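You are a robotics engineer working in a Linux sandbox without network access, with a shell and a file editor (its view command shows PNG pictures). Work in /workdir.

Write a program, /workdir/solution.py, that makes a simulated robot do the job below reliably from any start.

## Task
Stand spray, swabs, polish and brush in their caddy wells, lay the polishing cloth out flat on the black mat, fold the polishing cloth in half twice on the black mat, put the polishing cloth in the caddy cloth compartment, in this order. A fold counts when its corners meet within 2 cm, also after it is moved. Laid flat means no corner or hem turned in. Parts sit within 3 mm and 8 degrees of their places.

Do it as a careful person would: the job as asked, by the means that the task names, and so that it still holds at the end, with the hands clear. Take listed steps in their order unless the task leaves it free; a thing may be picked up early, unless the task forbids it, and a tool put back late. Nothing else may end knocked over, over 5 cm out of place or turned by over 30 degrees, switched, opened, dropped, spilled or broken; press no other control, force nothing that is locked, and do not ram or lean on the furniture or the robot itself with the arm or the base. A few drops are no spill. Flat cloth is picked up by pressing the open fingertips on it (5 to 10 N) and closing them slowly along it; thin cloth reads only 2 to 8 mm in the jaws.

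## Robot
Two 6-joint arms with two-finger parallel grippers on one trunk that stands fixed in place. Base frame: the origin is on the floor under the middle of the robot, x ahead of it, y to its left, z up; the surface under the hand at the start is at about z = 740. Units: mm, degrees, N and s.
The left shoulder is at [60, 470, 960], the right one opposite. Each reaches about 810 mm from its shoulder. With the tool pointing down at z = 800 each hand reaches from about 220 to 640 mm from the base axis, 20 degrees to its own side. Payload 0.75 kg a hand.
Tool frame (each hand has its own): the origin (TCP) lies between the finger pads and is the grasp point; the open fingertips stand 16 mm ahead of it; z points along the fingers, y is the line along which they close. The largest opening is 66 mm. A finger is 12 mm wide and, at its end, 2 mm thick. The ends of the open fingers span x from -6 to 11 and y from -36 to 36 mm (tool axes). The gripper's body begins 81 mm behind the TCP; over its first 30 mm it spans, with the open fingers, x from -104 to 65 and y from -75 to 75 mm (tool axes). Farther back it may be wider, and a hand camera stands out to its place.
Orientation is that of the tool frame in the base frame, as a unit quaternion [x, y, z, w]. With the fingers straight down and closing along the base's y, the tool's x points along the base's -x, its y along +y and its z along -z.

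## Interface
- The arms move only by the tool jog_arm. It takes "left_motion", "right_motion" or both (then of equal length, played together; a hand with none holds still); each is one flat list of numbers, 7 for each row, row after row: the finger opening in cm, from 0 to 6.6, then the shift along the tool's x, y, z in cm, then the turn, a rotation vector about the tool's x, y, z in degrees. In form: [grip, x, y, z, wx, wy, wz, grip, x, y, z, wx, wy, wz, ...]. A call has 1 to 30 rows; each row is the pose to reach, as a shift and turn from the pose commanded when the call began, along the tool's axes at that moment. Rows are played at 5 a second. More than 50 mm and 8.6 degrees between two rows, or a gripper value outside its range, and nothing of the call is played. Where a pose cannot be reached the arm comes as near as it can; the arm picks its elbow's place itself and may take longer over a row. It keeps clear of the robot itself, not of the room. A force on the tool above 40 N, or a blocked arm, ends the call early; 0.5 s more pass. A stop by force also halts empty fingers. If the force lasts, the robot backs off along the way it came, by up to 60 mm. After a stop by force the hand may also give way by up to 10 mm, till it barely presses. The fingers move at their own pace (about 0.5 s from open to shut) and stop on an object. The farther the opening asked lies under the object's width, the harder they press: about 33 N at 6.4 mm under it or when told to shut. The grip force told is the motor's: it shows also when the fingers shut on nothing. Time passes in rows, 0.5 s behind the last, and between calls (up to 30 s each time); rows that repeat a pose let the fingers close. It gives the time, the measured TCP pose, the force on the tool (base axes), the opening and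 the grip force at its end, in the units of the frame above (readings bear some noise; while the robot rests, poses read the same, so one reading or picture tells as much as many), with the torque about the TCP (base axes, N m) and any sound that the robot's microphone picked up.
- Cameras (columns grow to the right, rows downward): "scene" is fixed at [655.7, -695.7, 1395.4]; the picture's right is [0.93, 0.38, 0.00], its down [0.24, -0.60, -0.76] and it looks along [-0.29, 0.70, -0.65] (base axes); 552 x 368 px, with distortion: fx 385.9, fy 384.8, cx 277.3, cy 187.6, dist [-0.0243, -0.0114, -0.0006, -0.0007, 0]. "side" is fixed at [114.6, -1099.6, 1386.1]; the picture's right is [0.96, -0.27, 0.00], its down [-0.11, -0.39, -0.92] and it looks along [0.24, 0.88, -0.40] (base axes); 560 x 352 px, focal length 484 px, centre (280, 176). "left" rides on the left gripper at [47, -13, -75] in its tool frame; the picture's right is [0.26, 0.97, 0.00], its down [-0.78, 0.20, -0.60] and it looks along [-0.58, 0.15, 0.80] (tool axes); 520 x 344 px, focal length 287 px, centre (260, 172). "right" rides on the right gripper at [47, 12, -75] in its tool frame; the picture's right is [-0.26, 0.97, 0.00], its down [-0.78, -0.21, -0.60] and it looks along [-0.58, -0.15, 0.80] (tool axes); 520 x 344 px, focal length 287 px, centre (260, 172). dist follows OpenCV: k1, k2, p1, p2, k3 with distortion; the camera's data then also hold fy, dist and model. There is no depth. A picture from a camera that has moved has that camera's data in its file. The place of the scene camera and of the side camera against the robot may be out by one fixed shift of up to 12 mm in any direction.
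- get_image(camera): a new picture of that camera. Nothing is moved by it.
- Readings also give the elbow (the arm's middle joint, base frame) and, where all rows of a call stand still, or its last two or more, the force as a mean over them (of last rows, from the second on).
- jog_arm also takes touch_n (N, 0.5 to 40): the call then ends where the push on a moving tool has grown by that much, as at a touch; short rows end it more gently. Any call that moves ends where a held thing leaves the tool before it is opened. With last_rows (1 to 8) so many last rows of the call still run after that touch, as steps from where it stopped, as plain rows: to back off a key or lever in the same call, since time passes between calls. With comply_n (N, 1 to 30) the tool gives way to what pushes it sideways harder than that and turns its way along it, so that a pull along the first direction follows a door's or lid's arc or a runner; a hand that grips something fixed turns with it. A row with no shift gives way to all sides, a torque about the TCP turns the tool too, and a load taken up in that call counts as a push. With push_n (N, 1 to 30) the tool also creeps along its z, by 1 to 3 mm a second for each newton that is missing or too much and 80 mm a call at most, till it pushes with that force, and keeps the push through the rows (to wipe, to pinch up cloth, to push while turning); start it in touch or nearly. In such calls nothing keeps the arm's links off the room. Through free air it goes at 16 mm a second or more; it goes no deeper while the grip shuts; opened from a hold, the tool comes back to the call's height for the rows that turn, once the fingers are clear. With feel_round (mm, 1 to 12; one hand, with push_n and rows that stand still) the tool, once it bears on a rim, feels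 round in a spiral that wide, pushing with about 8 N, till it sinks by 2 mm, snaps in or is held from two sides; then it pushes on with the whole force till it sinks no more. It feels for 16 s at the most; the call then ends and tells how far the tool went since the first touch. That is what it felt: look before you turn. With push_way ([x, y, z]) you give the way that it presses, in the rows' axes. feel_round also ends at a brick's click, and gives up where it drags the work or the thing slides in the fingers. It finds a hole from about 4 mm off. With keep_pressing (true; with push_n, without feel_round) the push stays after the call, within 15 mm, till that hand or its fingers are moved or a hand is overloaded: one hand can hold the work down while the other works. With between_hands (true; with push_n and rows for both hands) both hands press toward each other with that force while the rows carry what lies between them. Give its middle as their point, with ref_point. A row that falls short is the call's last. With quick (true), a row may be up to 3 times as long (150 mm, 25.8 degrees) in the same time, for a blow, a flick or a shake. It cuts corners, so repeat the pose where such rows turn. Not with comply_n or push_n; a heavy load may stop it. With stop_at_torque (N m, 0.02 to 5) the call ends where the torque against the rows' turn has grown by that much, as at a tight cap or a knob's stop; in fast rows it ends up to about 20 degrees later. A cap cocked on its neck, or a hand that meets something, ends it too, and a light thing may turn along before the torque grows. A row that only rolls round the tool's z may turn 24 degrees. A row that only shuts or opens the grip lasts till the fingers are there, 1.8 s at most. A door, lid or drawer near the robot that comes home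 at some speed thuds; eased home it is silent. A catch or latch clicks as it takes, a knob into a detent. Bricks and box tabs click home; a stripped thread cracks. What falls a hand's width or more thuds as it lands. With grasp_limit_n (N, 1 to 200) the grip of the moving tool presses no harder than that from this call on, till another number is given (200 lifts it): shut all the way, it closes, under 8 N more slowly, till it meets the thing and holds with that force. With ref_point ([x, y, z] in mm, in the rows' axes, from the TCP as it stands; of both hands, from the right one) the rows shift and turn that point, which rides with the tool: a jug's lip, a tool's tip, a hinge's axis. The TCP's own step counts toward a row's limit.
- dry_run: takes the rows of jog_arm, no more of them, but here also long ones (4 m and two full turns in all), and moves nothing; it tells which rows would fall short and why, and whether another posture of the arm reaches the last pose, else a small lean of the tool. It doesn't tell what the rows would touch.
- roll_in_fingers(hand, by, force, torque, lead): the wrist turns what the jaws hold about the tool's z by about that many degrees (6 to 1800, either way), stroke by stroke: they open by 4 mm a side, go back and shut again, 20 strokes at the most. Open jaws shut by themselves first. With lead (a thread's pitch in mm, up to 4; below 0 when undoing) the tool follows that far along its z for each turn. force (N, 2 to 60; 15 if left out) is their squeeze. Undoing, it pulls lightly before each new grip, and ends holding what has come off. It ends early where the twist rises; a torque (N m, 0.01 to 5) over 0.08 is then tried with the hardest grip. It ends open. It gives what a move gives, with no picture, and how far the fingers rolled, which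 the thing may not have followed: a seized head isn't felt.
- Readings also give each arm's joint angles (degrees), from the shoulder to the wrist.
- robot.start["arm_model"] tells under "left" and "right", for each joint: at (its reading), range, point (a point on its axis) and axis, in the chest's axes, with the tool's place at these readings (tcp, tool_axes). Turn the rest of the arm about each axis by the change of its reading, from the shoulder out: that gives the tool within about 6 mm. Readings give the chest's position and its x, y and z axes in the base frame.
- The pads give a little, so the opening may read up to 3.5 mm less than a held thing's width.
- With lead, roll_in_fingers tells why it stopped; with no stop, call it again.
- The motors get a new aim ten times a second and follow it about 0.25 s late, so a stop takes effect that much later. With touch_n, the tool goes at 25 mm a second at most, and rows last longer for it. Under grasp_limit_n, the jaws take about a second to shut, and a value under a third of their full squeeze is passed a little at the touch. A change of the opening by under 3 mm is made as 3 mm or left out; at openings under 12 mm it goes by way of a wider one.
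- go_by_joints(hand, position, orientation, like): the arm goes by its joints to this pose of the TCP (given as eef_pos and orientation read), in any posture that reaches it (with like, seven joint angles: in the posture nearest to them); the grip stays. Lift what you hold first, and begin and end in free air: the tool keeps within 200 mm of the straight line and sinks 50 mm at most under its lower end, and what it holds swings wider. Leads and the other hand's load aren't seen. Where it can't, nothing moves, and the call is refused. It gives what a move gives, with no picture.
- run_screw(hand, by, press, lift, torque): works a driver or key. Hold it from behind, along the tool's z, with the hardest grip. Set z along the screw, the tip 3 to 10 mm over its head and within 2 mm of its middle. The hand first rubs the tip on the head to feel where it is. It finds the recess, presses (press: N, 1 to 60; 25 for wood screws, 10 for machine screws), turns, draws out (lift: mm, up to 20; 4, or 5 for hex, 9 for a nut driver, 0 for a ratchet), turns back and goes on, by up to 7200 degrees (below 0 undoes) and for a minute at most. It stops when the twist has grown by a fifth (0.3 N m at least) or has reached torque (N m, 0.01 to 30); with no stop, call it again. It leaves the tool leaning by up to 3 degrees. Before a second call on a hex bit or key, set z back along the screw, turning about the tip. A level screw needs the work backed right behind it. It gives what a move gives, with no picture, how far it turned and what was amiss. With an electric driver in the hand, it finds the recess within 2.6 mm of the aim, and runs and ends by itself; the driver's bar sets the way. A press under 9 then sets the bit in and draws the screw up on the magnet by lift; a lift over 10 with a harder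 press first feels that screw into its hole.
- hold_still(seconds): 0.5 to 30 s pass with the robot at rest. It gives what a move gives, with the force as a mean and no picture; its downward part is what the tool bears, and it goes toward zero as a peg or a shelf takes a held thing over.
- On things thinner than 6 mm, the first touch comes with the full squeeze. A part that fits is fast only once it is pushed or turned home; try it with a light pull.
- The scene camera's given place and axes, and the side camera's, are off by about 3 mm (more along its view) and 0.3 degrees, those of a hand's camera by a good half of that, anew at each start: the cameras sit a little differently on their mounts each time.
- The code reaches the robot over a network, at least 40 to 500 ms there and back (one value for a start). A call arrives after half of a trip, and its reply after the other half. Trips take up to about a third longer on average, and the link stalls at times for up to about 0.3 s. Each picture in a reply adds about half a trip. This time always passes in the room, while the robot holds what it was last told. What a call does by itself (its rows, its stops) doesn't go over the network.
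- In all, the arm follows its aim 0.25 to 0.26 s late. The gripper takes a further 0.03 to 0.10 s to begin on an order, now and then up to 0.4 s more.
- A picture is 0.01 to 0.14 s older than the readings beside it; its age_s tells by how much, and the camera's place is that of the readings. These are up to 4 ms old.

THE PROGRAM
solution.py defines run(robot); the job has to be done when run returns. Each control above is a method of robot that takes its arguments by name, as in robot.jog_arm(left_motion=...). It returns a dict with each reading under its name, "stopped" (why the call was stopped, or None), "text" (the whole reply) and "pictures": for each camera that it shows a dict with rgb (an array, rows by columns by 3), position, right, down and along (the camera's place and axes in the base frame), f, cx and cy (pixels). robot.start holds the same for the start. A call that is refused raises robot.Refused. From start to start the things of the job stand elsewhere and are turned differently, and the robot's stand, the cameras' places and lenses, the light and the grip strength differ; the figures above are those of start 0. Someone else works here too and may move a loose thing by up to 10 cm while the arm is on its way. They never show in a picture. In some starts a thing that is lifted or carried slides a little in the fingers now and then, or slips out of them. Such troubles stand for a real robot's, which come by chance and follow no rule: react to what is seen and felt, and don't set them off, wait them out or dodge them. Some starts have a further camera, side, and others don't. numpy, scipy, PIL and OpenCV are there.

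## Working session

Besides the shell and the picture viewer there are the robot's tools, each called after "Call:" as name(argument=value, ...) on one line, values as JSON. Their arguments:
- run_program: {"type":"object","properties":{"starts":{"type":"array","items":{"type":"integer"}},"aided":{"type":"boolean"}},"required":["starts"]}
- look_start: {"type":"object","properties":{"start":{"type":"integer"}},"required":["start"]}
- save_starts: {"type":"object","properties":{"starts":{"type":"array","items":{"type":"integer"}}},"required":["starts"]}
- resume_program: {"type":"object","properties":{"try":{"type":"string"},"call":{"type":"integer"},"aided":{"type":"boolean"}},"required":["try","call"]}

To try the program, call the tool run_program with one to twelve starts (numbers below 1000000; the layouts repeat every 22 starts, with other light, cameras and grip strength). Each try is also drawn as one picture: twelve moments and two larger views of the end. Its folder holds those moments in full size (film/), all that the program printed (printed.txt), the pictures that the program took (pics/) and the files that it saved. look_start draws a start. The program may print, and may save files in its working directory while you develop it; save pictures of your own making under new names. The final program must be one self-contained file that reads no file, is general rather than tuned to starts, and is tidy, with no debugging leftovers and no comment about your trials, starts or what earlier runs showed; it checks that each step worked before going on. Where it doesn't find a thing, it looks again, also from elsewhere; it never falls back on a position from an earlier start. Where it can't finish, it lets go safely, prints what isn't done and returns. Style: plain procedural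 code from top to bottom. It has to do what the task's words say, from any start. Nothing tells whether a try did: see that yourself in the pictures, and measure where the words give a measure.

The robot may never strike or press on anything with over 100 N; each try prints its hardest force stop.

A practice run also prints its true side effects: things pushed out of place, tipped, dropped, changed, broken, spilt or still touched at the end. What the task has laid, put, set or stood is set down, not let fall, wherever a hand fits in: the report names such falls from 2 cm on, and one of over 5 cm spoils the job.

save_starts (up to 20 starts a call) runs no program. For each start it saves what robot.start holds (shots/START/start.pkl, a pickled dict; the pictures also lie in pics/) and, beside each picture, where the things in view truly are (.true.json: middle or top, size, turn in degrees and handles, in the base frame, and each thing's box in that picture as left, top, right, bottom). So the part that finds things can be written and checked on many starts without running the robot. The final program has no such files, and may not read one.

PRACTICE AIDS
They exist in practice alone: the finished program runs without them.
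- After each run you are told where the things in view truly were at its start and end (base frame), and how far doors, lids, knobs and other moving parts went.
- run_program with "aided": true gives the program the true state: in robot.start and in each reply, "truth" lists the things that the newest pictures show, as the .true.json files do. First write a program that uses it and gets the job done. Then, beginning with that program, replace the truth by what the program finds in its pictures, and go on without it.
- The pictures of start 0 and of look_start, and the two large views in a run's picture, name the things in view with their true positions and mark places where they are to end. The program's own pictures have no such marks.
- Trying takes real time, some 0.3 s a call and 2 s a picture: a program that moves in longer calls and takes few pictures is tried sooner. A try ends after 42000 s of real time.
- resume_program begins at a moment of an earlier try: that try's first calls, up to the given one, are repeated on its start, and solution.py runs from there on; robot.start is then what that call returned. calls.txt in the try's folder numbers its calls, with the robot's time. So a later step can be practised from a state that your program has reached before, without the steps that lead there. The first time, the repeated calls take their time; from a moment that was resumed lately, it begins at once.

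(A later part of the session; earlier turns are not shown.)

```bash
cd /workdir && grep -n "^def " src/d_cloth.py && sed -n 1,330p src/d_cloth.py
```

```text
14:def on_mat(x, y):
19:def best_y():
24:def lies_on_mat(cloth):
28:def hem_end(corner, sign):
36:def pinch_place(point, along, across):
41:def pull(cloth, corner, end):
56:def uncurl(cloth):
77:def make_hold(score, places, length, facing, crosswise=None, thickest=9.0):
87:def spread(cloth, hold, goal=None):
127:def find_holds(cloth, corners):
155:def side_hold(cloth, box, side, score, facing, deeper=0.0, **options):
166:def near_side_whole(box, most):
170:def open_up(cloth, box, last, dice):
207:def draw_flat(cloth, box):
237:def is_flat(cloth, box, slack):
243:def flatten(cloth, box, history):
269:def line_grips(line, insets, end, across_end):
282:def fold_first(cloth, box):
307:def straighten(cloth, box):
317:def fold_second(cloth, box):
342:def square_up(cloth, box):
370:def unfold(cloth, box, folds, misses):
387:def trail(points, towards):
395:def stow(cloth, box):
423:def is_half(cloth, box):
427:def is_quarter(cloth, box):
431:def in_compartment(cloth):
436:def fold_and_stow_cloth():


# ---------------------------------------------------------------- spreading the cloth

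# distance from the end, height and roll of the hands while they lay down what hangs from them
SPREAD_PATH = ((360, 285, 0), (265, 230, 0), (75, 45, 0), (0, 28, 0))
HALF_PATH = ((205, 160, 0), (145, 125, 0.2), (35, 25, 0.4), (0, 18, 0.6))
QUARTER_PATH = ((195, 158, 0.7), (195, 140, 0.7), (160, 126, 0.7), (130, 106, 0.7), (85, 66, 0.8), (35, 25, 0.8),
                (0, 18, 0.8))
HEM, INSET, ALONG_HEM = 5.0, 23.0, 8.0
ASKEW, BACKWARDS = 0.52, 3.17


def on_mat(x, y):
    """The place x behind the nearest line of the mat on which the hands work, and y left of its middle."""
    return from_frame(frame("mat"), (max(20 - MAT_HALF[0], 242 - frame("mat")[0]) + x, y))


def best_y():
    """How far left of the mat's middle both hands work best, with the fingers clear of the caddy."""
    return np.clip(-40 - frame("mat")[1], -25, 10)


def lies_on_mat(cloth):
    return (np.abs(to_frame(frame("mat"), cloth.edge)) < MAT_HALF + 4).all()


def hem_end(corner, sign):
    """A corner as the end of the hem that leaves it anticlockwise (1) or clockwise (-1).

    Gives the point, and the headings along that hem and across it.
    """
    return corner.point, corner.bisector - sign * np.pi / 4, corner.bisector + sign * np.pi / 4


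def pinch_place(point, along, across):
    """Where to pinch beside the end of a hem, and the yaws that close across the hem."""
    return point + ALONG_HEM * direction(along) + INSET * direction(across), [along, along + np.pi]


def pull(cloth, corner, end):
    """Draws a corner over the mat to the place end; tells whether a hand could reach it."""
    for hand, sign in product(("right", "left"), (1, -1)):
        goal = within_reach(hand, end)
        turn = np.clip(0.7 * wrap(frame("mat")[2] - 0.9 - corner.bisector), -0.8, 0.8)
        grips = best_grips({hand: grip_options(hand, *pinch_place(*hem_end(corner, sign)), turn, goal)})
        if grips:
            if pinch(cloth, grips, 35.0, 45, thickest=9):
                ends = {hand: (goal, grips[hand][1] + turn, 0.0)}
                carry([(between(grips, ends, share), 25, 0) for share in (0.3, 0.6, 1)], None, 100)
                smooth_out(ends, hem_end(corner, sign)[2] + turn)
            return True
    return False


def uncurl(cloth):
    """Draws the cloth's nearest lobe away from its raised edge, so that a corner curled under there trails out.

    The edge is raised where some view shows cloth outside it. Returns the step's name, or None if there is no
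    such edge within reach.
    """
    tip = cloth.edge[cloth.edge[:, 0] < cloth.edge[:, 0].min() + 22].mean(0)
    xy = tip + 26 * unit(cloth.middle - tip)
    outside = np.fmax.reduce(cloth_layers(cloth.views, cloth.edge - 6 * cloth.inward, TABLE + 2))
    raised = cloth.edge[(outside > 0.5) & (norm(cloth.edge - tip) < 65)]
    if len(raised) < 12:
        return None
    away = unit(unit(cloth.middle - xy) + 2 * unit(xy - raised.mean(0)))
    xy = xy + 4 * away
    dbg("TRY uncurl", len(raised), int(np.degrees(heading(away))), local(xy, heading(away), tip))
    for hand in HANDS[::-1]:
        if grips := best_grips({hand: grip_options(hand, xy, [outward(hand, xy)])}):
            return "uncurl" if stroke(cloth, grips, {hand: 50 * at(away, 0)}) else "miss"
    return None


def make_hold(score, places, length, facing, crosswise=None, thickest=9.0):
    """Two places to lift the cloth by, anticlockwise, with the promise of laying it flat and the length between them.

    crosswise is the added cost of closing along the hem rather than across it; None rules that out.
    """
    crosswise = 0.4 if crosswise is None and not facing else crosswise
    return SimpleNamespace(score=score, places=places, length=length, facing=facing, crosswise=crosswise,
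                           thickest=thickest)


def spread(cloth, hold, goal=None):
    """Lifts the cloth at two places and lays it out on the mat; returns the step's name, or None if out of reach.

    A hem that faces the robot stays on its side. Otherwise the hands go away from the robot, so that the
    corners that hang lowest come to lie where they are best reached.
    """
    yaw = frame("mat")[2] + (0 if hold.facing else 0.15)
    middle = on_mat(25, best_y()) if hold.facing else on_mat(max(275, 545 - on_mat(0, 0)[0]), best_y() + 20)
    middle, yaw = goal or (middle, yaw)
    for hands in (HANDS,) if hold.facing else (HANDS[::-1], HANDS):
        places, options, turns, corners = dict(zip(hands, hold.places)), {}, {}, {}
        if abs(wrap(heading(places["left"][0] - places["right"][0]) - np.pi / 2)) > 1.75:
            continue
        for hand in HANDS:
            point, along, across = places[hand]
            corners[hand] = middle + SIGN[hand] * hold.length / 2 * direction(yaw + np.pi / 2)
            turns[hand] = wrap(yaw - SIGN[hand] * np.pi / 2 - along)
            options[hand] = grip_options(hand, *pinch_place(point, along, across), turns[hand], corners[hand])
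            if hold.crosswise is not None:
                options[hand] += [(cost + hold.crosswise, grip) for cost, grip in
                                  grip_options(hand, *pinch_place(point, across, along), turns[hand], corners[hand])]
        grips = best_grips(options, 23.0, (160, 285))
        if grips:
            S.held = [grip[0] for grip in grips.values()]
            if not pinch(cloth, grips, 35.0, 45, thickest=hold.thickest):
                return "miss"
            ends = {hand: (from_frame(np.r_[corners[hand], turns[hand]], xy - places[hand][0]), start + turns[hand], 0)
                    for hand, (xy, start, _) in grips.items()}
            level = best_grips({hand: grip_options(hand, xy, [end]) for hand, (xy, end, _) in ends.items()})
            way = yaw if hold.facing else yaw + np.pi
            drag_lay(grips, level or ends, way, SPREAD_PATH)
            if level:
                smooth_out(level, way)
            else:
                let_go(ends, yaw, roll=0.0)
            S.held = list(corners.values())
            return "spread" if hold.facing else "turn"
    return None


def find_holds(cloth, corners):
    """Pairs of places at which two hands might lift the cloth.

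    Best are both ends of a hem, then a corner and a place along its hem, then any two tips far apart.
    """
    holds, count = [], len(cloth.edge)

    def add(weights, score, places, length):
        for weight, facing in zip(weights, (True, False)):
            holds.append(make_hold(weight * score, places, length, facing))

    for a, b in permutations(corners, 2):
        arc, chord, places = (b.index - a.index) % count, norm(a.point - b.point), [hem_end(a, 1), hem_end(b, -1)]
        likely = np.exp(-((arc - SIDE + 8) / 40) ** 2) * ramp(chord, 130, 245) ** 2 * ramp(chord, SIDE + 20, SIDE + 8)
        add((1.6, 0.6), likely * a.quality * b.quality, places, SIDE - 3)
        if arc < count / 2 and chord > 180:
            add((0.006, 0.02), (chord / SIDE) ** 2 * (0.5 + a.quality + b.quality), places, min(chord - 15, 335))
    for corner, sign, arc in product(corners, (1, -1), range(280, 160, -22)):
        hem = cloth.edge[(corner.index + sign * np.arange(arc)) % count]
        along = heading(hem[-30] - hem[-1])
        place = (hem[-1], along, along - sign * np.pi / 2)
        innermost = pinch_place(*place)[0] + 16 * direction(place[2])
        if cv2.pointPolygonTest(cloth.edge.astype(np.float32), tuple(innermost), True) > 4:
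            score = corner.quality * (arc / 280) ** 2 * ramp(norm(hem[-1] - hem[0]) / arc, 0.88, 0.97)
            add((0.07, 0.25), score, [hem_end(corner, sign), place][::sign], arc)
    return [hold for hold in holds if hold.score > 0.001]


def side_hold(cloth, box, side, score, facing, deeper=0.0, **options):
    """A hold at the ends of the straight part of the outline's near (0) or far (2) side, or that much deeper."""
    along = heading(box.corners[side] - box.corners[side - 1])
    across = along + np.pi / 2
    onward, off = to_frame(np.r_[box.corners[side], along], cloth.edge).T
    ends = [(sign * onward - 4 * np.abs(off)).argmax() for sign in (-1, 1)]
    first, last = cloth.edge[ends] + deeper * direction(across)
    places = [(first, along, across), (last, along + np.pi, across)]
    return make_hold(score, places, min(norm(last - first), SIDE) - 3, facing, **options)


def near_side_whole(box, most):
    return box.sides[::2].min() > SIDE - 18 and max(box.hollow, *box.dents[::3]) < most


def open_up(cloth, box, last, dice):
    """Takes one step with a cloth that does not lie flat; returns its name.

    The places that were held last count for less, as they did not lead to a flat cloth. A turn has
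    brought fresh corners near, so the next step spreads the cloth from there.
    """
    corners = find_corners(cloth)
    for corner in corners:
        fresh = min([ramp(norm(corner.point - xy), 40, 100) for xy in S.held], default=1)
        corner.blunt = corner.quality < 0.5
        corner.quality = (corner.quality + 0.05) * (0.3 + 0.7 * fresh) * dice.uniform(0.8, 1)
    corners.sort(key=lambda corner: -corner.quality)
    S.held = []
    dbg("corners", [(c.point, round(c.quality, 2), true_corner(c.point)) for c in corners if c.quality > 0.1 or true_corner(c.point)])
    for corner in corners if last in (None, "uncurl") else []:
        inward = cloth.middle - corner.point
        if inward[0] > max(0.65 * norm(inward), 55 if last is None else 35):
            if corner.blunt and last is None and (step := uncurl(cloth)):
                return step
            if pull(cloth, corner, on_mat(55, min(to_frame(frame("mat"), corner.point)[1] + 140, 120))):
                return "pull"
    holds = find_holds(cloth, corners)
    if last == "turn" and cloth.share > 0.6:
        holds.append(side_hold(cloth, box, 0, 0.08, True))
    elif last in ("draw", "iron") and cloth.share > 0.85:
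        holds.append(side_hold(cloth, box, 0, 9, near_side_whole(box, 13) and dice.random() < 0.7))
    holds.sort(key=lambda hold: -hold.score * (0.02 if last == "turn" and not hold.facing else 1))
    for rank, hold in enumerate(holds):
        labels = [true_corner(place[0]) for place in hold.places]
        if step := spread(cloth, hold):
            dbg("hold", rank, hold.score, int(hold.length), labels)
            return step
    if any(pull(cloth, corner, on_mat(100, 0) + 0.3 * (corner.point - cloth.middle)) for corner in corners):
        return "pull"
    raise Unfinished("the cloth lies out of reach")


def draw_flat(cloth, box):
    """Draws the cloth away by its far corners, which unrolls the near hem; tells whether there was room for it."""
    _, right, left, _ = box.corners
    along = unit(left - right)
    away = np.array([along[1], -along[0]])
    depth = to_frame(np.r_[(left + right) / 2, heading(away)], cloth.edge)[:, 0]
    near = (depth < -SIDE / 2) & (cloth.inward @ away > 0.6)
    distance = np.clip(2 * (SIDE + depth[near].max()) + 20, 40, 110) if near.any() else 110
    x, y = to_frame(frame("mat"), (left + right) / 2)
    x = next(x for x in np.arange(min(x + distance, MAT_HALF[0] - 70), -400, -4)
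             if norm(from_frame(frame("mat"), (x - SIDE / 2, best_y() + SIDE / 2)) - SHOULDER["left"][:2]) < 626)
    distance = x - to_frame(frame("mat"), (left + right) / 2)[0]
    y += np.clip(best_y() - y, -distance / 3, distance / 3)
    yaw = heading(away) + np.clip(wrap(frame("mat")[2] - heading(away)), -distance / 600, distance / 600)
    goal, now = np.r_[from_frame(frame("mat"), (x, y)), yaw], np.r_[(left + right) / 2, heading(away)]
    grips, shifts = {}, {}
    for hand, back in product(HANDS, range(110, 10, -8)):
        place = np.array([-back, SIGN[hand] * (norm(left - right) / 2 - 14)])
        start, end = from_frame(now, place), from_frame(goal, place + [0, SIGN[hand] * (SIDE - norm(left - right)) / 2])
        options = grip_options(hand, end, [outward(hand, end)])
        if options and options[0][1][2] < 0.65 and reachable(hand, *tip_pose((start, *options[0][1][1:]))):
            grips[hand], shifts[hand] = (start, *options[0][1][1:]), at(end - start, 0)
    dbg("draw_flat", distance, {hand: (to_frame(now, grips[hand][0]), shifts[hand]) for hand in grips})
    if distance < 25 or len(grips) < 2:
        return False
    if stroke(cloth, grips, shifts):
        S.held = [xy + distance * away for xy in S.held]
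    return True


def is_flat(cloth, box, slack):
    """No corner or hem is turned in, and no side falls short by more than slack."""
    return (cloth.share > 0.94 and box.hollow < 10 and box.dents.max() < 12 and box.sides.min() > SIDE - slack
            and lies_on_mat(cloth))


def flatten(cloth, box, history):
    """Takes one step with a cloth that lies nearly flat; returns its name, or None if none is of use.

    Ironing takes out the creases between the ends of the shorter diagonal.
    """
    recent = list(takewhile(lambda step: step in ("draw", "iron"), history[::-1]))
    S.ironed = S.ironed if "iron" in recent else []
    far_side_whole = box.sides[1] > SIDE - 28 and box.dents[1:3].max() < (24 if "turn" in history else 12)
    if cloth.share > 0.8 and far_side_whole and not (near_side_whole(box, 9) and lies_on_mat(cloth)):
        if recent.count("draw") < 2 and draw_flat(cloth, box):
            return "draw"
    if cloth.share < 0.92 or box.dents[::3].max() > 14 or box.dents.max() > 24:
        return None
    missing = SIDE * np.sqrt(2) - norm(box.tips[:2] - box.tips[2:])
    right = missing.argmax()
    slack = (box.sides.min() < SIDE - 14 or box.hollow > 10 or box.dents.max() > 12
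             or right not in S.ironed and missing[right] > (18 if S.ironed and "turn" not in history else 10))
    distance = np.clip(missing[right] / 2 + 14, 20, 32)
    if slack and S.ironed.count(right) < 2 and stretch(cloth, box.tips[[right + 2, right]], 9, distance):
        S.ironed.append(right)
        return "iron"
    return None


# ---------------------------------------------------------------- folding and stowing the cloth

def line_grips(line, insets, end, across_end):
    """Grips at the ends of a fold's line (left end first), and the same grips with the line's middle at end."""
    across = heading(line[0] - line[1])
    turn = wrap(across_end - across)
    places = {hand: xy - SIGN[hand] * inset * direction(across) for hand, xy, inset in zip(HANDS, line, insets)}
    span = norm(places["left"] - places["right"])
    ends = {hand: end + SIGN[hand] * span / 2 * direction(across_end) for hand in HANDS}
    grips = best_grips({hand: grip_options(hand, places[hand], [across, across + np.pi], turn, ends[hand])
                        for hand in HANDS}, 24.0)
    return grips, grips and {hand: (ends[hand], yaw + turn, lean * (hand == "left"))
                             for hand, (_, yaw, lean) in grips.items()}


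def fold_first(cloth, box):
    """Lifts the cloth by the middles of its side hems and lays it down doubled; returns the step's name.

    It is laid askew, so that both hands reach the next fold's line.
    """
    near_right, far_right, far_left, near_left = box.corners
    aside = ramp(frame("mat")[1], -50, 0)
    way = frame("mat")[2] - ASKEW - 0.2 * aside
    middle = on_mat(np.clip(410 - on_mat(0, 0)[0], 135 + 15 * aside, 150), -12 - 24 * aside)
    end = middle - SIDE / 4 * direction(way)
    creased = np.sign(np.mean([(xy - cloth.middle) @ direction(box.yaw) for xy in S.held] or [0]))
    line = [(near + far) / 2 + creased * 0.35 * np.clip(296 - side, 0, 12) * unit(far - near)
            for near, far, side in ((near_left, far_left, box.sides[2]), (near_right, far_right, box.sides[0]))]
    dbg("line", creased, box.sides)
    grips, ends = line_grips(line, (HEM, HEM), end, way + np.pi / 2)
    if not grips:
        return None
    if not pinch(cloth, grips, 34.0, 170):
        return "miss"
    drag_lay(grips, ends, way, HALF_PATH)
    let_go(ends, way, roll=0.6)
    S.held, S.hem_way = [grip[0] for grip in ends.values()], way
    return "fold1"


def straighten(cloth, box):
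    """Draws the ends of the doubled cloth apart, nearer to its shorter side; tells whether the hands reach them."""
    across, along = to_frame(np.r_[cloth.middle, box.yaw], cloth.edge).T
    for line in (np.clip(2 * (box.sides[3] - box.sides[1]), -40, 25), 0):
        ends = cloth.edge[[(SIGN[hand] * along - 2 * np.abs(across - line)).argmax() for hand in HANDS]]
        if stretch(cloth, ends, 20, (SIDE - norm(ends[0] - ends[1])) / 2 + 20):
            return True
    return False


def fold_second(cloth, box):
    """The left hand takes the spine and the right hand both layers of the open edge; returns the step's name."""
    near_right, far_right, far_left, near_left = box.corners
    spine, hem = (near_left + near_right) / 2, (far_left + far_right) / 2
    end = on_mat(max(150, 400 - on_mat(0, 0)[0]), np.clip(-41 - frame("mat")[1], -56, 84))
    grips, ends = line_grips([spine, hem], (2.7, 20.0), end, BACKWARDS - np.pi / 2)
    if not grips:
        return None
    if failure := pinch_both_layers(cloth, grips):
        return failure
    dbg("half", [grip_width(hand) for hand in HANDS], snap("left") and "", mism())
    span = norm((fingertips("left") - fingertips("right"))[:2]) + 3
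    dbg("TRY span", span, norm(ends["left"][0] - ends["right"][0]))
    grips["right"] = (grips["left"][0] + span * unit(hem - spine), *grips["right"][1:])
```

```bash
cd /workdir && sed -n 330,480p src/d_cloth.py && cat src/z_main.py
```

```text
    grips["right"] = (grips["left"][0] + span * unit(hem - spine), *grips["right"][1:])
    xy, yaw = ends["left"][0] + (span + 8) * direction(BACKWARDS + np.pi / 2), ends["right"][1]
    ends["right"] = xy, yaw, 0.0
    drag_lay(grips, ends, BACKWARDS, QUARTER_PATH[:4])
    # the farther the hand rolls over, the less the layers stagger, and leaning lets it roll farther
    ends["right"] = xy, yaw, -0.38
    lay(ends, BACKWARDS, QUARTER_PATH[4:])
    let_go(ends, BACKWARDS, 9.5, 0.8)
    S.held = [grip[0] for grip in ends.values()]
    return "fold2"


def square_up(cloth, box):
    """Lines up the four loose corners by nudging them from both sides, where the fingers fit, and pats them down.

    Returns the step's name, or None if no hand can get at them.
    """
    closed, _, loose, _ = box.corners
    towards = heading(closed - loose)
    xy = loose + 23 * direction(towards)
    hands = sorted(HANDS, key=lambda hand: norm(xy - SHOULDER[hand][:2]))
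    grips = next(filter(None, (best_grips({hand: grip_options(hand, xy, [towards])}) for hand in hands)), None)
    off_middle = np.abs(to_frame(frame("caddy"), xy) - COMPARTMENT).max() if in_compartment(cloth) else 0.0
    if not grips or off_middle > 73:
        return None
    goals = hover(cloth, grips, OPEN, 70)
    if not goals:
        return "miss"
    if off_middle < 61:
        touch_down(goals, 3.0)
        for gap in (34.0, 26.0, 20.0):
            work_fingers(goals, gap, 3.0)
            dbg("TRY squeezed", [(grip_width(hand), snap(hand) and "") for hand in goals])
            work_fingers(goals, 60.0, 3.0)
            dbg("TRY opened", mism(box.yaw))
        rise(goals, 28)
    pat_down(goals, -11 * at(direction(towards), 0))
    return "square"


def unfold(cloth, box, folds, misses):
    """Opens the last fold again: spreads the cloth from the free hem of its top layer. Returns the step's name.

    Two layers in the jaws would stay folded, so after such a miss the hands pinch deeper and the other way round.
    """
    facing = direction(box.yaw)[0] < 0.4
    deeper = 12.5 * ((folds == 2) + 2 * (not facing) + misses)
    hold = side_hold(cloth, box, 2, 9, facing, deeper, crosswise=0.8 * (-1) ** misses,
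                     thickest=2.95 if folds == 1 and misses < 2 else 9.0)
    goal = (on_mat(14 + deeper, np.clip(40 - frame("mat")[1], 0, 105)), -0.24) if folds == 2 else None
    step = spread(cloth, hold, goal)
    dbg("TRY unfold", facing, deeper, int(hold.length), step)
    if step == "spread" and folds == 2:
        S.hem_way, step = goal[1] - np.pi / 2, "unfold"
    return step


def trail(points, towards):
    """The headings that a cloth takes up while it is drawn along these points."""
    headings = [towards]
    for step in np.diff(points, axis=0):
        headings.append(headings[-1] + norm(step) / 140 * np.sin(heading(step) - headings[-1]))
    return np.array(headings)


def stow(cloth, box):
    """Takes the folded cloth by its closed corner and draws it over the wall into the compartment."""
    closed, _, loose, _ = box.corners
    towards, final = heading(closed - loose), frame("caddy")[2] + np.pi / 4
    inner, opening, inward = 30.0, 40.0, -direction(towards)
    xy = closed + (inner - opening / 2) * inward
    start = closed + inner * inward
    end = from_frame(frame("caddy"), COMPARTMENT + [68, 86] - 0.5 * inner)
    routes = []
    for x, y in product(range(-80, -20, 10), range(-160, -20, 20)):
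        via = from_frame(frame("caddy"), (x, y))
        points = np.r_[np.linspace(start, via, 9), np.linspace(via, end, 9)[1:]]
        headings = trail(points, towards)
        routes.append((600 * abs(headings[-1] - final - 0.07) + norm(via - start) + norm(end - via), points, headings))
    _, points, headings = min(routes, key=lambda route: route[0])
    dbg("route", to_frame(frame("caddy"), points[[0, 8, 16]]).ravel(), np.degrees(headings[[0, 8, 16]] - final))
    grips = best_grips({"left": grip_options("left", xy, [towards - np.pi / 2], final - towards, end)})
    if grips and pinch(cloth, grips, opening, 100, 4.0, 9, at(inward, 0)):
        _, yaw, lean = grips["left"]
        ends = {"left": (end, yaw + final - towards, 0.0)}
        carry([({"left": (point, yaw + now - towards, lean * ramp(k, 6, 0))},
                42 - 12 * ramp(k, 6, 8), 0.4 * ramp(k, 8, 13))
               for k, (point, now) in enumerate(zip(points, headings))], final, 60)
        dbg("lay", grip_width("left"), mism())
        let_go(ends, final, 16, 0.4)
    return bool(grips)


def is_half(cloth, box):
    return 0.44 < cloth.share < 0.56 and box.depth < 158 and 280 < box.width < 310 and box.dents.max() < 13


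def is_quarter(cloth, box):
    return 0.23 < cloth.share < 0.3 and max(box.depth, box.width) < 176 and box.dents[1:].max() < 25


def in_compartment(cloth):
    dbg("in_compartment", to_frame(frame("caddy"), cloth.middle) - COMPARTMENT, (to_frame(frame("caddy"), cloth.edge) - COMPARTMENT).min(0), (to_frame(frame("caddy"), cloth.edge) - COMPARTMENT).max(0))
    return (np.abs(to_frame(frame("caddy"), cloth.middle) - COMPARTMENT) < 45).all()


def fold_and_stow_cloth():
    """Looks at the cloth, takes the step that its shape calls for, and looks again."""
    folds, history, dice = 0, [], np.random.default_rng(0)
    S.held, S.ironed, S.hem_way = [], [], frame("mat")[2] - ASKEW
    for _ in range(V["steps"]):
        park(*HANDS)
        loosen("caddy", 3, 0.02)
        cloth = see_cloth()
        if not cloth:
            raise Unfinished("the cloth was not found")
        folds = min(folds, 0 if cloth.share > 0.7 else 1 if cloth.share > 0.38 else 2)
        stowed = folds == 2 and in_compartment(cloth)
        if stowed:
            cloth = map_cloth(cloth.views, CADDY_FLOOR + 2)
        box = fit_box(cloth, (frame("mat")[2], S.hem_way, BACKWARDS)[folds])
        misses = len(list(takewhile(lambda step: step == "miss", history[::-1])))
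        last = history[-1 - misses] if len(history) > misses else None
        report(history, cloth, box); checkpoint(str(len(history)), history=history, folds=folds)
        halved = folds and last in ("fold1", "straighten") and is_half(cloth, box)
        rucked = last == "slip" or box.sides[1::2].min() < 286 and history[-2:] != 2 * ["straighten"]
        folded = last in ("fold2", "square", "stow") and is_quarter(cloth, box)
        ragged = last != "square" or box.dents[2] > 6 and history[-2:] != 2 * ["square"]
        if stop_here(history, cloth, box): return
        if folded and ragged and misses < 2 and (step := square_up(cloth, box)):
            folds = 2
        elif stowed and folded:
            return
        elif stowed:
            raise Unfinished("the folds have opened in the compartment")
        elif folded and stow(cloth, box):
            step = "stow"
        elif last != "turn" and (step := flatten(cloth, box, history)):
            folds = 0
        elif last != "turn" and is_flat(cloth, box, 19) and (step := fold_first(cloth, box)):
            folds = 1
        elif halved and misses < 3 and (step := fold_second(cloth, box)):
            folds = 2 if step == "fold2" else 1
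        elif folds == 1 and rucked and straighten(cloth, box):
            step = "straighten"
        elif folds and misses < 4 and (step := unfold(cloth, box, folds, misses)):
            folds *= step in ("miss", "unfold")
        else:
            folds, step = 0, open_up(cloth, fit_box(cloth, frame("mat")[2]), last, dice)
        history.append(step)
    raise Unfinished("the cloth is not folded and stowed")


# ---------------------------------------------------------------- the job

def set_down():
    """Lowers whatever a hand still holds till it bears on something, and lets go of it."""
    for hand in HANDS:
        if S.opening[hand] < 1 and grip_width(hand) > 0.7:
            creep(hand, at(pose(hand)[0], TABLE + TIP + 8), aim(hand)[1], 6, free_above=np.inf)
            set_grip(hand, min(grip_width(hand) + 22, OPEN))


def run(robot):
    begin(robot); variant(STARTS.index(START))
    try:
        park(*HANDS)
        find_mat()
        find_caddy()
        for name in BOTTLES:
            stand_bottle(name)
        fold_and_stow_cloth()
    except (Unfinished, robot.Refused) as reason:
        set_down()
        undone = [name for name in BOTTLES if name not in S.filled] + ["polishing cloth"]
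        print(f"Not done: {', '.join(undone)} ({reason})")
    park(*HANDS)
```

```bash
cd /workdir && cat src/c_hands.py
```

```text
# ---------------------------------------------------------------- handling cloth

SIGN = {"left": 1, "right": -1}
# height of the fingertips when they close on a ridge, and by how much they lift it at first
RIDGE, LIFT = 15.0, 12.0


def grip_options(hand, xy, yaws, turn=0.0, end=None):
    """The grips at a place that the hand reaches and can then turn on its way to end, each with a cost."""
    now, later, options = outward(hand, xy), outward(hand, xy if end is None else end), []
    for yaw in now + wrap(np.asarray(yaws) - now):
        twist = max(abs(yaw - now), abs(yaw + turn - later))
        for lean in np.radians(np.arange(-28, 41, 4)) if twist < 2.6 else []:
            poses = [tip_pose((xy, yaw, lean), height) for height in (0, 50)]
            if all(reachable(hand, *goal) for goal in poses) and clear_of_room(*poses[0]):
                options.append((abs(lean) + lean ** 2 + 0.05 * twist ** 2, (xy, yaw, lean)))
    return sorted(options, key=lambda option: option[0])


def best_grips(options, room=17.0, heights=()):
    """The cheapest grips of one or two hands that leave this room between them, also at these heights, or None."""
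    for choice in sorted(product(*options.values()), key=lambda choice: sum(cost for cost, _ in choice)):
        grips = {hand: grip for hand, (_, grip) in zip(options, choice)}
        poses = ({hand: air_pose(hand, grip, height) if height else tip_pose(grip) for hand, grip in grips.items()}
                 for height in (0, *heights))
        if len(grips) == 1 or all(room_between(goals) > room for goals in poses):
            return grips
    return None


def air_pose(hand, grip, height, way=None, roll=0.0):
    """Holds the fingertips over a grip's place, tipped towards the heading way by roll, or as reach demands."""
    p, axes = tip_pose(grip, height)
    tip, out = p + TIP * axes[:, 2], outward(hand, p)
    way = out if way is None else way
    limits = -0.6, max(0.6, roll + 0.1)
    tips = (tipped(tipped(axes, way, np.clip(angle, *limits)), out, abs(angle - np.clip(angle, *limits)))
            for angle in sorted(np.arange(-1.48, 1.5, 0.04), key=lambda angle: abs(angle - roll)))
    poses = ((tip - TIP * option[:, 2], option) for option in tips)
    free = (goal for goal in poses if reachable(hand, *goal) and (height > 60 or clear_of_room(*goal, TABLE)))
    return next(free, (p, axes))


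def shifted(grips, shift):
    return {hand: (xy + shift, yaw, lean) for hand, (xy, yaw, lean) in grips.items()}


def between(first, last, share):
    """Grips part of the way from first to last; the line between two hands turns rather than shortens."""
    middles = [np.mean([grip[0] for grip in grips.values()], 0) for grips in (first, last)]
    grips = {}
    for hand in first:
        a, b = first[hand][0] - middles[0], last[hand][0] - middles[1]
        arm = direction(heading(a) + share * wrap(heading(b) - heading(a))) * (norm(a) + share * (norm(b) - norm(a)))
        grips[hand] = (middles[0] + share * (middles[1] - middles[0]) + arm,
                       *(u + share * (v - u) for u, v in zip(first[hand][1:], last[hand][1:])))
    return grips


def nudge(shifts, speed):
    """Moves each hand by its shift."""
    move({hand: [(aim(hand)[0] + shift, aim(hand)[1])] for hand, shift in shifts.items()}, speed)


def lower(goals, slope=UP):
    """Takes the hands down a slope to their (position, axes) while working off the sideways error."""
    drop = max(pose(hand)[0][2] - goal[0][2] for hand, goal in goals.items())
    for height in np.linspace(drop, 0, int(max(drop, 0) / 7) + 2)[1:]:
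        for hand in goals:
            rebase(hand, 0.7, 0.4)
        move({hand: [(p + height * slope, axes)] for hand, (p, axes) in goals.items()}, 45 * norm(slope))


def press(hand, force):
    """Presses the fingertips down; they stay pressed until the hand is moved."""
    play({hand: [(*aim(hand), S.opening[hand])] * 10}, push_n=force,
         push_way=[float(v) for v in -S.command[hand][1][2]])


def work_fingers(hands, opening, force, anchor=np.zeros(3)):
    """Slowly takes the pressing fingertips to an opening; the finger on the side of anchor stays where it is."""
    for _ in range(3):
        count = int(max(abs(grip_width(hand) - opening) for hand in hands) / 4.5) + 2
        rows = {hand: [(aim(hand)[0] + anchor * (grip_width(hand) - width) / 2, aim(hand)[1], width)
                       for width in [*np.linspace(grip_width(hand), opening, count)[1:], opening]] for hand in hands}
        if not play(rows, **({"push_n": force} if force else {})):
            break


def hover(cloth, grips, opening, radius):
    """Brings the fingertips over their places, after a look at the outline within a radius of each.

    Returns the poses just above the cloth, or None if it is no longer there.
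    """
    move({hand: [air_pose(hand, grip, 170), air_pose(hand, grip, 115)] for hand, grip in grips.items()},
         openings={hand: opening for hand in grips})
    shifts = {hand: sight_shift(look(hand), cloth, grip[0], radius) for hand, grip in grips.items()}
    dbg("shifts", shifts)
    if any(shift is None for shift in shifts.values()):
        return None
    goals = {hand: tip_pose((xy + shifts[hand], yaw, lean), cloth.z - TABLE + 4)
             for hand, (xy, yaw, lean) in grips.items()}
    move({hand: [(p + 35 * UP, axes)] for hand, (p, axes) in goals.items()})
    return goals


def touch_down(goals, force):
    lower(goals)
    for hand in goals if force else []:
        press(hand, force)
    dbg("pressed", {hand: (pose(hand)[0] - goals[hand][0], S.opening[hand] and snap(hand) and "") for hand in goals})


def rise(goals, height, speed=40.0):
    """Lifts pressing hands off the table, to this height above their (position, axes)."""
    nudge({hand: height * UP for hand in goals}, speed)
    for hand in goals:
        rebase(hand, 0.8, 0.3)
    move({hand: [(p + height * UP, axes)] for hand, (p, axes) in goals.items()}, speed)


def put_back(goals, opening):
    """Sets down what the fingers have caught, and spreads it out again."""
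    lower(goals)
    work_fingers(goals, 16.0, 0)
    for hand in goals:
        press(hand, 6.0)
    work_fingers(goals, opening, 6.0)
    rise(goals, 28)


def pinch(cloth, grips, opening, radius, force=7.0, thickest=5.0, anchor=np.zeros(3)):
    """Presses the open fingertips on the cloth and closes them along it; tells whether every hand holds it."""
    def holds(most):
        return all(0.7 < grip_width(hand) < most for hand in grips)

    goals = hover(cloth, grips, opening, radius)
    if not goals:
        return False
    touch_down(goals, force)
    work_fingers(grips, 0.0, force, anchor)
    goals = {hand: (p + anchor * opening / 2, axes) for hand, (p, axes) in goals.items()}
    if max(map(grip_width, grips)) > thickest:
        dbg("thick", [grip_width(hand) for hand in grips])
        play({hand: [(*aim(hand), 0.0)] * 10 for hand in grips})
    dbg("shut", [grip_width(hand) for hand in grips])
    if holds(thickest + 1):
        rise(goals, 28)
    if holds(thickest):
        return True
    dbg("TRY put back", [grip_width(hand) for hand in grips], mism())
    put_back(goals, opening + 10)
    return False


def plan_ridge(first, last):
    """The left hand's pose over the grip first that lets the right one come nearest, and its grips up to last."""
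    (spine, left_yaw, _), (hem, yaw, _) = first, last
    way = at(unit(hem - spine), 0)
    tip = at(spine, TABLE + 28) + 3 * way
    leaned = [rot(roll * way) @ tipped(tool_axes(left_yaw), heading(way), angle)
              for roll, angle in product((0, 0.15, -0.15, 0.3), np.arange(0.8, 0.2, -0.04))]
    raised = [(tip - TIP * axes[:, 2], axes) for axes in leaned]
    raised = [goal for goal in raised if reachable("left", *goal) and clear_of_room(*goal, TABLE)]

    def beside(lefts, xy):
        return next(((left, grip) for (_, grip), left in product(grip_options("right", xy, [yaw]), lefts)
                     if room_between({"left": left, "right": tip_pose(grip, RIDGE + LIFT)}) > 22), None)

    for xy in np.linspace(spine + 40 * way[:2], hem, 16):
        if choice := beside(raised, xy):
            stations = [beside(choice[:1], place) for place in np.linspace(xy, hem, 4)[:-1]]
            return choice[0], [grip for _, grip in filter(None, stations)] + [last]
    return tip_pose(first, 28), [last]


def cloth_beyond(hand, out):
    """How far the cloth reaches beyond the pressing fingertips in the direction out."""
    axes = pose(hand)[1]
    tip = fingertips(hand) + (9 if axes[2, 0] < 0 else -6) * axes[:, 0]
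    lines = tip + np.arange(-18, 19, 6)[:, None, None] * axes[:, 1] + np.arange(0, 14, 0.5)[:, None] * out
    return 0.5 * np.median((cloth_layers([snap(hand)], lines, tip[2] - 1)[0] > 0.35).sum(1))


def pinch_spine(goal, out):
    """The left hand pinches a fold just inside its edge; farther in or out it would get the top layer alone.

    Returns how far from the goal it has taken hold, or None.
    """
    p, axes = goal
    for attempt in range(6):
        left = {"left": (p, axes)}
        go("left", p + 22 * UP, axes, 80, 35.0)
        touch_down(left, 6.0)
        excess = cloth_beyond("left", out) - 5.25
        dbg("TRY beyond", excess + 5.25)
        if abs(excess) > 2 + 0.4 * attempt and attempt < 3:
            rise(left, 14)
        else:
            work_fingers(left, 0.0, 6.0)
            dbg("shut", grip_width("left"), snap("left") and "", snap("right") and "", mism())
            if 2.15 < grip_width("left") < 6:
                rise(left, 22)
                return p - goal[0]
            put_back(left, 41.0)
        p = p + np.clip(excess, -4, 4) * out
    return None


def slide_on_ridge(grip):
    """Takes the right hand to a grip, its fingers open only so far that they still keep the ridge upright."""
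    goals = {"right": tip_pose(grip, RIDGE)}
    work_fingers(goals, 23.0, 0)
    go("right", *tip_pose(grip, RIDGE + 4), 35)
    lower(goals)
    settle(goals)


def walk_ridge(stations, way):
    """The right hand closes on a ridge at each of these grips in turn; tells whether it ends up holding two layers.

    Where the ridge's end is bunched up, it takes hold a little farther back against the direction way.
    """
    p, axes = tip_pose(stations[0], RIDGE + LIFT + 2)
    go("right", p - 26 * axes[:, 2], axes, 80, 40.0)
    go("right", p, axes, 60)
    for index, grip in enumerate(stations):
        right = {"right": tip_pose(grip, RIDGE)}
        if index:
            slide_on_ridge(grip)
        else:
            lower(right)
            settle(right)
        dbg("air", pose("right")[0] - right["right"][0], snap("right") and "")
        work_fingers(right, 3.0, 0)
        dbg("step", grip_width("right"), snap("right") and "", mism())
        if index < 2:
            rise(right, LIFT / (index + 1))
    xy, yaw, lean = stations[-1]
    for back in (0, 0, 10, 20):
        if back:
            slide_on_ridge((xy - back * way[:2], yaw, lean))
        else:
            work_fingers(["right"], 14.0, 0)
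        work_fingers(["right"], 0.0, 0)
        dbg("step", grip_width("right"), snap("right") and "", mism())
        if grip_width("right") < 5:
            break
    return 2.7 < grip_width("right") < 5.5


def pinch_both_layers(cloth, grips):
    """The left hand lifts a spine into a ridge, and the right hand carries this on, pinch by pinch, to the open edge.

    So both layers bend at the same place. Returns None if both hands hold, else the kind of failure.
    """
    goals = hover(cloth, grips, 35.0, 170)
    if not goals:
        return "miss"
    seen = {hand: shifted(grips, (goals[hand][0] - tip_pose(grips[hand])[0])[:2])[hand] for hand in HANDS}
    way = at(unit(seen["right"][0] - seen["left"][0]), 0)
    raised, stations = plan_ridge(*seen.values())
    aside = aim("right")[0] + 25 * way + 10 * UP, aim("right")[1]
    go("right", *aside)
    shift = pinch_spine(goals["left"], -way)
    if shift is None:
        return "miss"
    raised = raised[0] + shift, raised[1]
    go("left", *raised, 40)
    settle({"left": raised}, 2.5, 2)
    dbg("TRY tip", int(np.degrees(np.arccos(-raised[1][2, 2]))), [int(norm(xy - seen["left"][0])) for xy, _, _ in stations], mism())
    if walk_ridge(stations, way):
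        return None
    work_fingers(["right"], 40.0, 0)
    move({"right": [(aim("right")[0] + 36 * UP + 8 * way, aim("right")[1]), aside]}, 60)
    put_back({"left": goals["left"]}, 50.0)
    return "slip"


def stroke(cloth, grips, shifts):
    """Presses the shut fingertips on the cloth and draws it along by each hand's shift; tells whether it was there."""
    goals = hover(cloth, grips, 0.0, 80)
    if goals:
        touch_down(goals, 4.0)
        nudge(shifts, 30)
        rise({hand: (p + shifts[hand], axes) for hand, (p, axes) in goals.items()}, 28, 20)
    return bool(goals)


def stretch(cloth, places, inset, distance):
    """Presses the shut fingertips inside a left and a right place of the outline, and draws each out by distance.

    They ease off before they rise, or the cloth would be left askew. Tells whether the hands reach the places.
    """
    out, options = at(unit(places[0] - places[1]), 0), {}
    for hand, place in zip(HANDS, places):
        xy, end = (place + (share * distance - inset) * SIGN[hand] * out[:2] for share in (0, 0.8))
        options[hand] = [(cost, (xy, *grip[1:])) for cost, grip in grip_options(hand, end, [outward(hand, xy)])[:2]]
    grips = best_grips(options)
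    if goals := grips and hover(cloth, grips, 0.0, 60):
        touch_down(goals, 8.0)
        nudge({hand: distance * SIGN[hand] * out for hand in HANDS}, 12)
        S.reading = S.robot.hold_still(seconds=2)
        dbg("ironed", mism())
        nudge({hand: -11 * SIGN[hand] * out for hand in HANDS}, 20)
        rise({hand: (p + (distance - 11) * SIGN[hand] * out, axes) for hand, (p, axes) in goals.items()}, 28, 20)
    return bool(grips)


def pat_down(goals, shift):
    """Presses the shut fingertips down beside their goals, coming in along the shift so that no corner turns over."""
    pats = {hand: (p + shift, axes) for hand, (p, axes) in goals.items()}
    for hand in pats:
        set_grip(hand, 0.0)
        lower(pats, UP - 0.55 * unit(shift))
        press(hand, 3.0)
    rise(pats, 28)


def carry(stations, way, speed):
    """Takes the holding hands through stations of (grips, height, roll towards the heading way)."""
    move({hand: [air_pose(hand, grips[hand], height, way, roll) for grips, height, roll in stations]
          for hand in stations[0][0]}, speed)
    for hand in stations[0][0]:
        rebase(hand, 0.5, 0.3)


def lay(ends, way, path):
    """Brings the hands back to their ends against the heading way, along a path of (distance, height, roll)."""
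    def in_reach(distance, height):
        return all(reachable(hand, *air_pose(hand, grip, height, way))
                   for hand, grip in shifted(ends, distance * direction(way)).items())

    for distance, height, roll in path:
        distance = next((less for less in range(distance, distance - 60, -10) if in_reach(less, height)), distance)
        carry([(shifted(ends, distance * direction(way)), height, roll)], way, 80)
        if distance == 0: dbg("lay", [grip_width(hand) for hand in ends], mism(way))


def drag_lay(grips, ends, way, path):
    """Lifts pinched cloth till it hangs at the start of a path, and lays it out behind the hands along that path."""
    reach, top, _ = path[0]
    above = shifted(ends, min(reach, 210) * direction(way))
    carry([(grips, top / 2, 0), (grips, top, 0)], way, 90)
    carry([(between(grips, above, share), top, 0) for share in (0.25, 0.5, 0.75, 1)], way, 90)
    lay(ends, way, path[:1])
    S.reading = S.robot.hold_still(seconds=1)
    dbg("hang", [grip_width(hand) for hand in grips], mism(way))
    lay(ends, way, path[1:])


def let_go(ends, way, height=7.0, roll=0.35):
    """Lowers the pinched cloth, opens the fingers and draws them back."""
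    lower({hand: air_pose(hand, grip, height, way, roll) for hand, grip in ends.items()})
    work_fingers(ends, 24.0, 0)
    backs = shifted(ends, -30 * np.tan(roll) * direction(way))
    move({hand: [air_pose(hand, grip, height + 42, way, roll)] for hand, grip in backs.items()}, 60)


def smooth_out(ends, inward):
    """Sets a pinched hem down and spreads it out.

    The fingertips land moving towards the heading inward, so that the hem stays behind instead of turning under.
    """
    sweep = 14 * at(direction(inward), 0)
    goals = {hand: tip_pose(grip, 5.0) for hand, grip in shifted(ends, sweep[:2]).items()}
    lower(goals, UP - sweep / 22)
    work_fingers(ends, 16.0, 0)
    for hand in ends:
        press(hand, 6.0)
    dbg("down", mism())
    work_fingers(ends, 56.0, 6.0)
    rise(goals, 50, 80)
```

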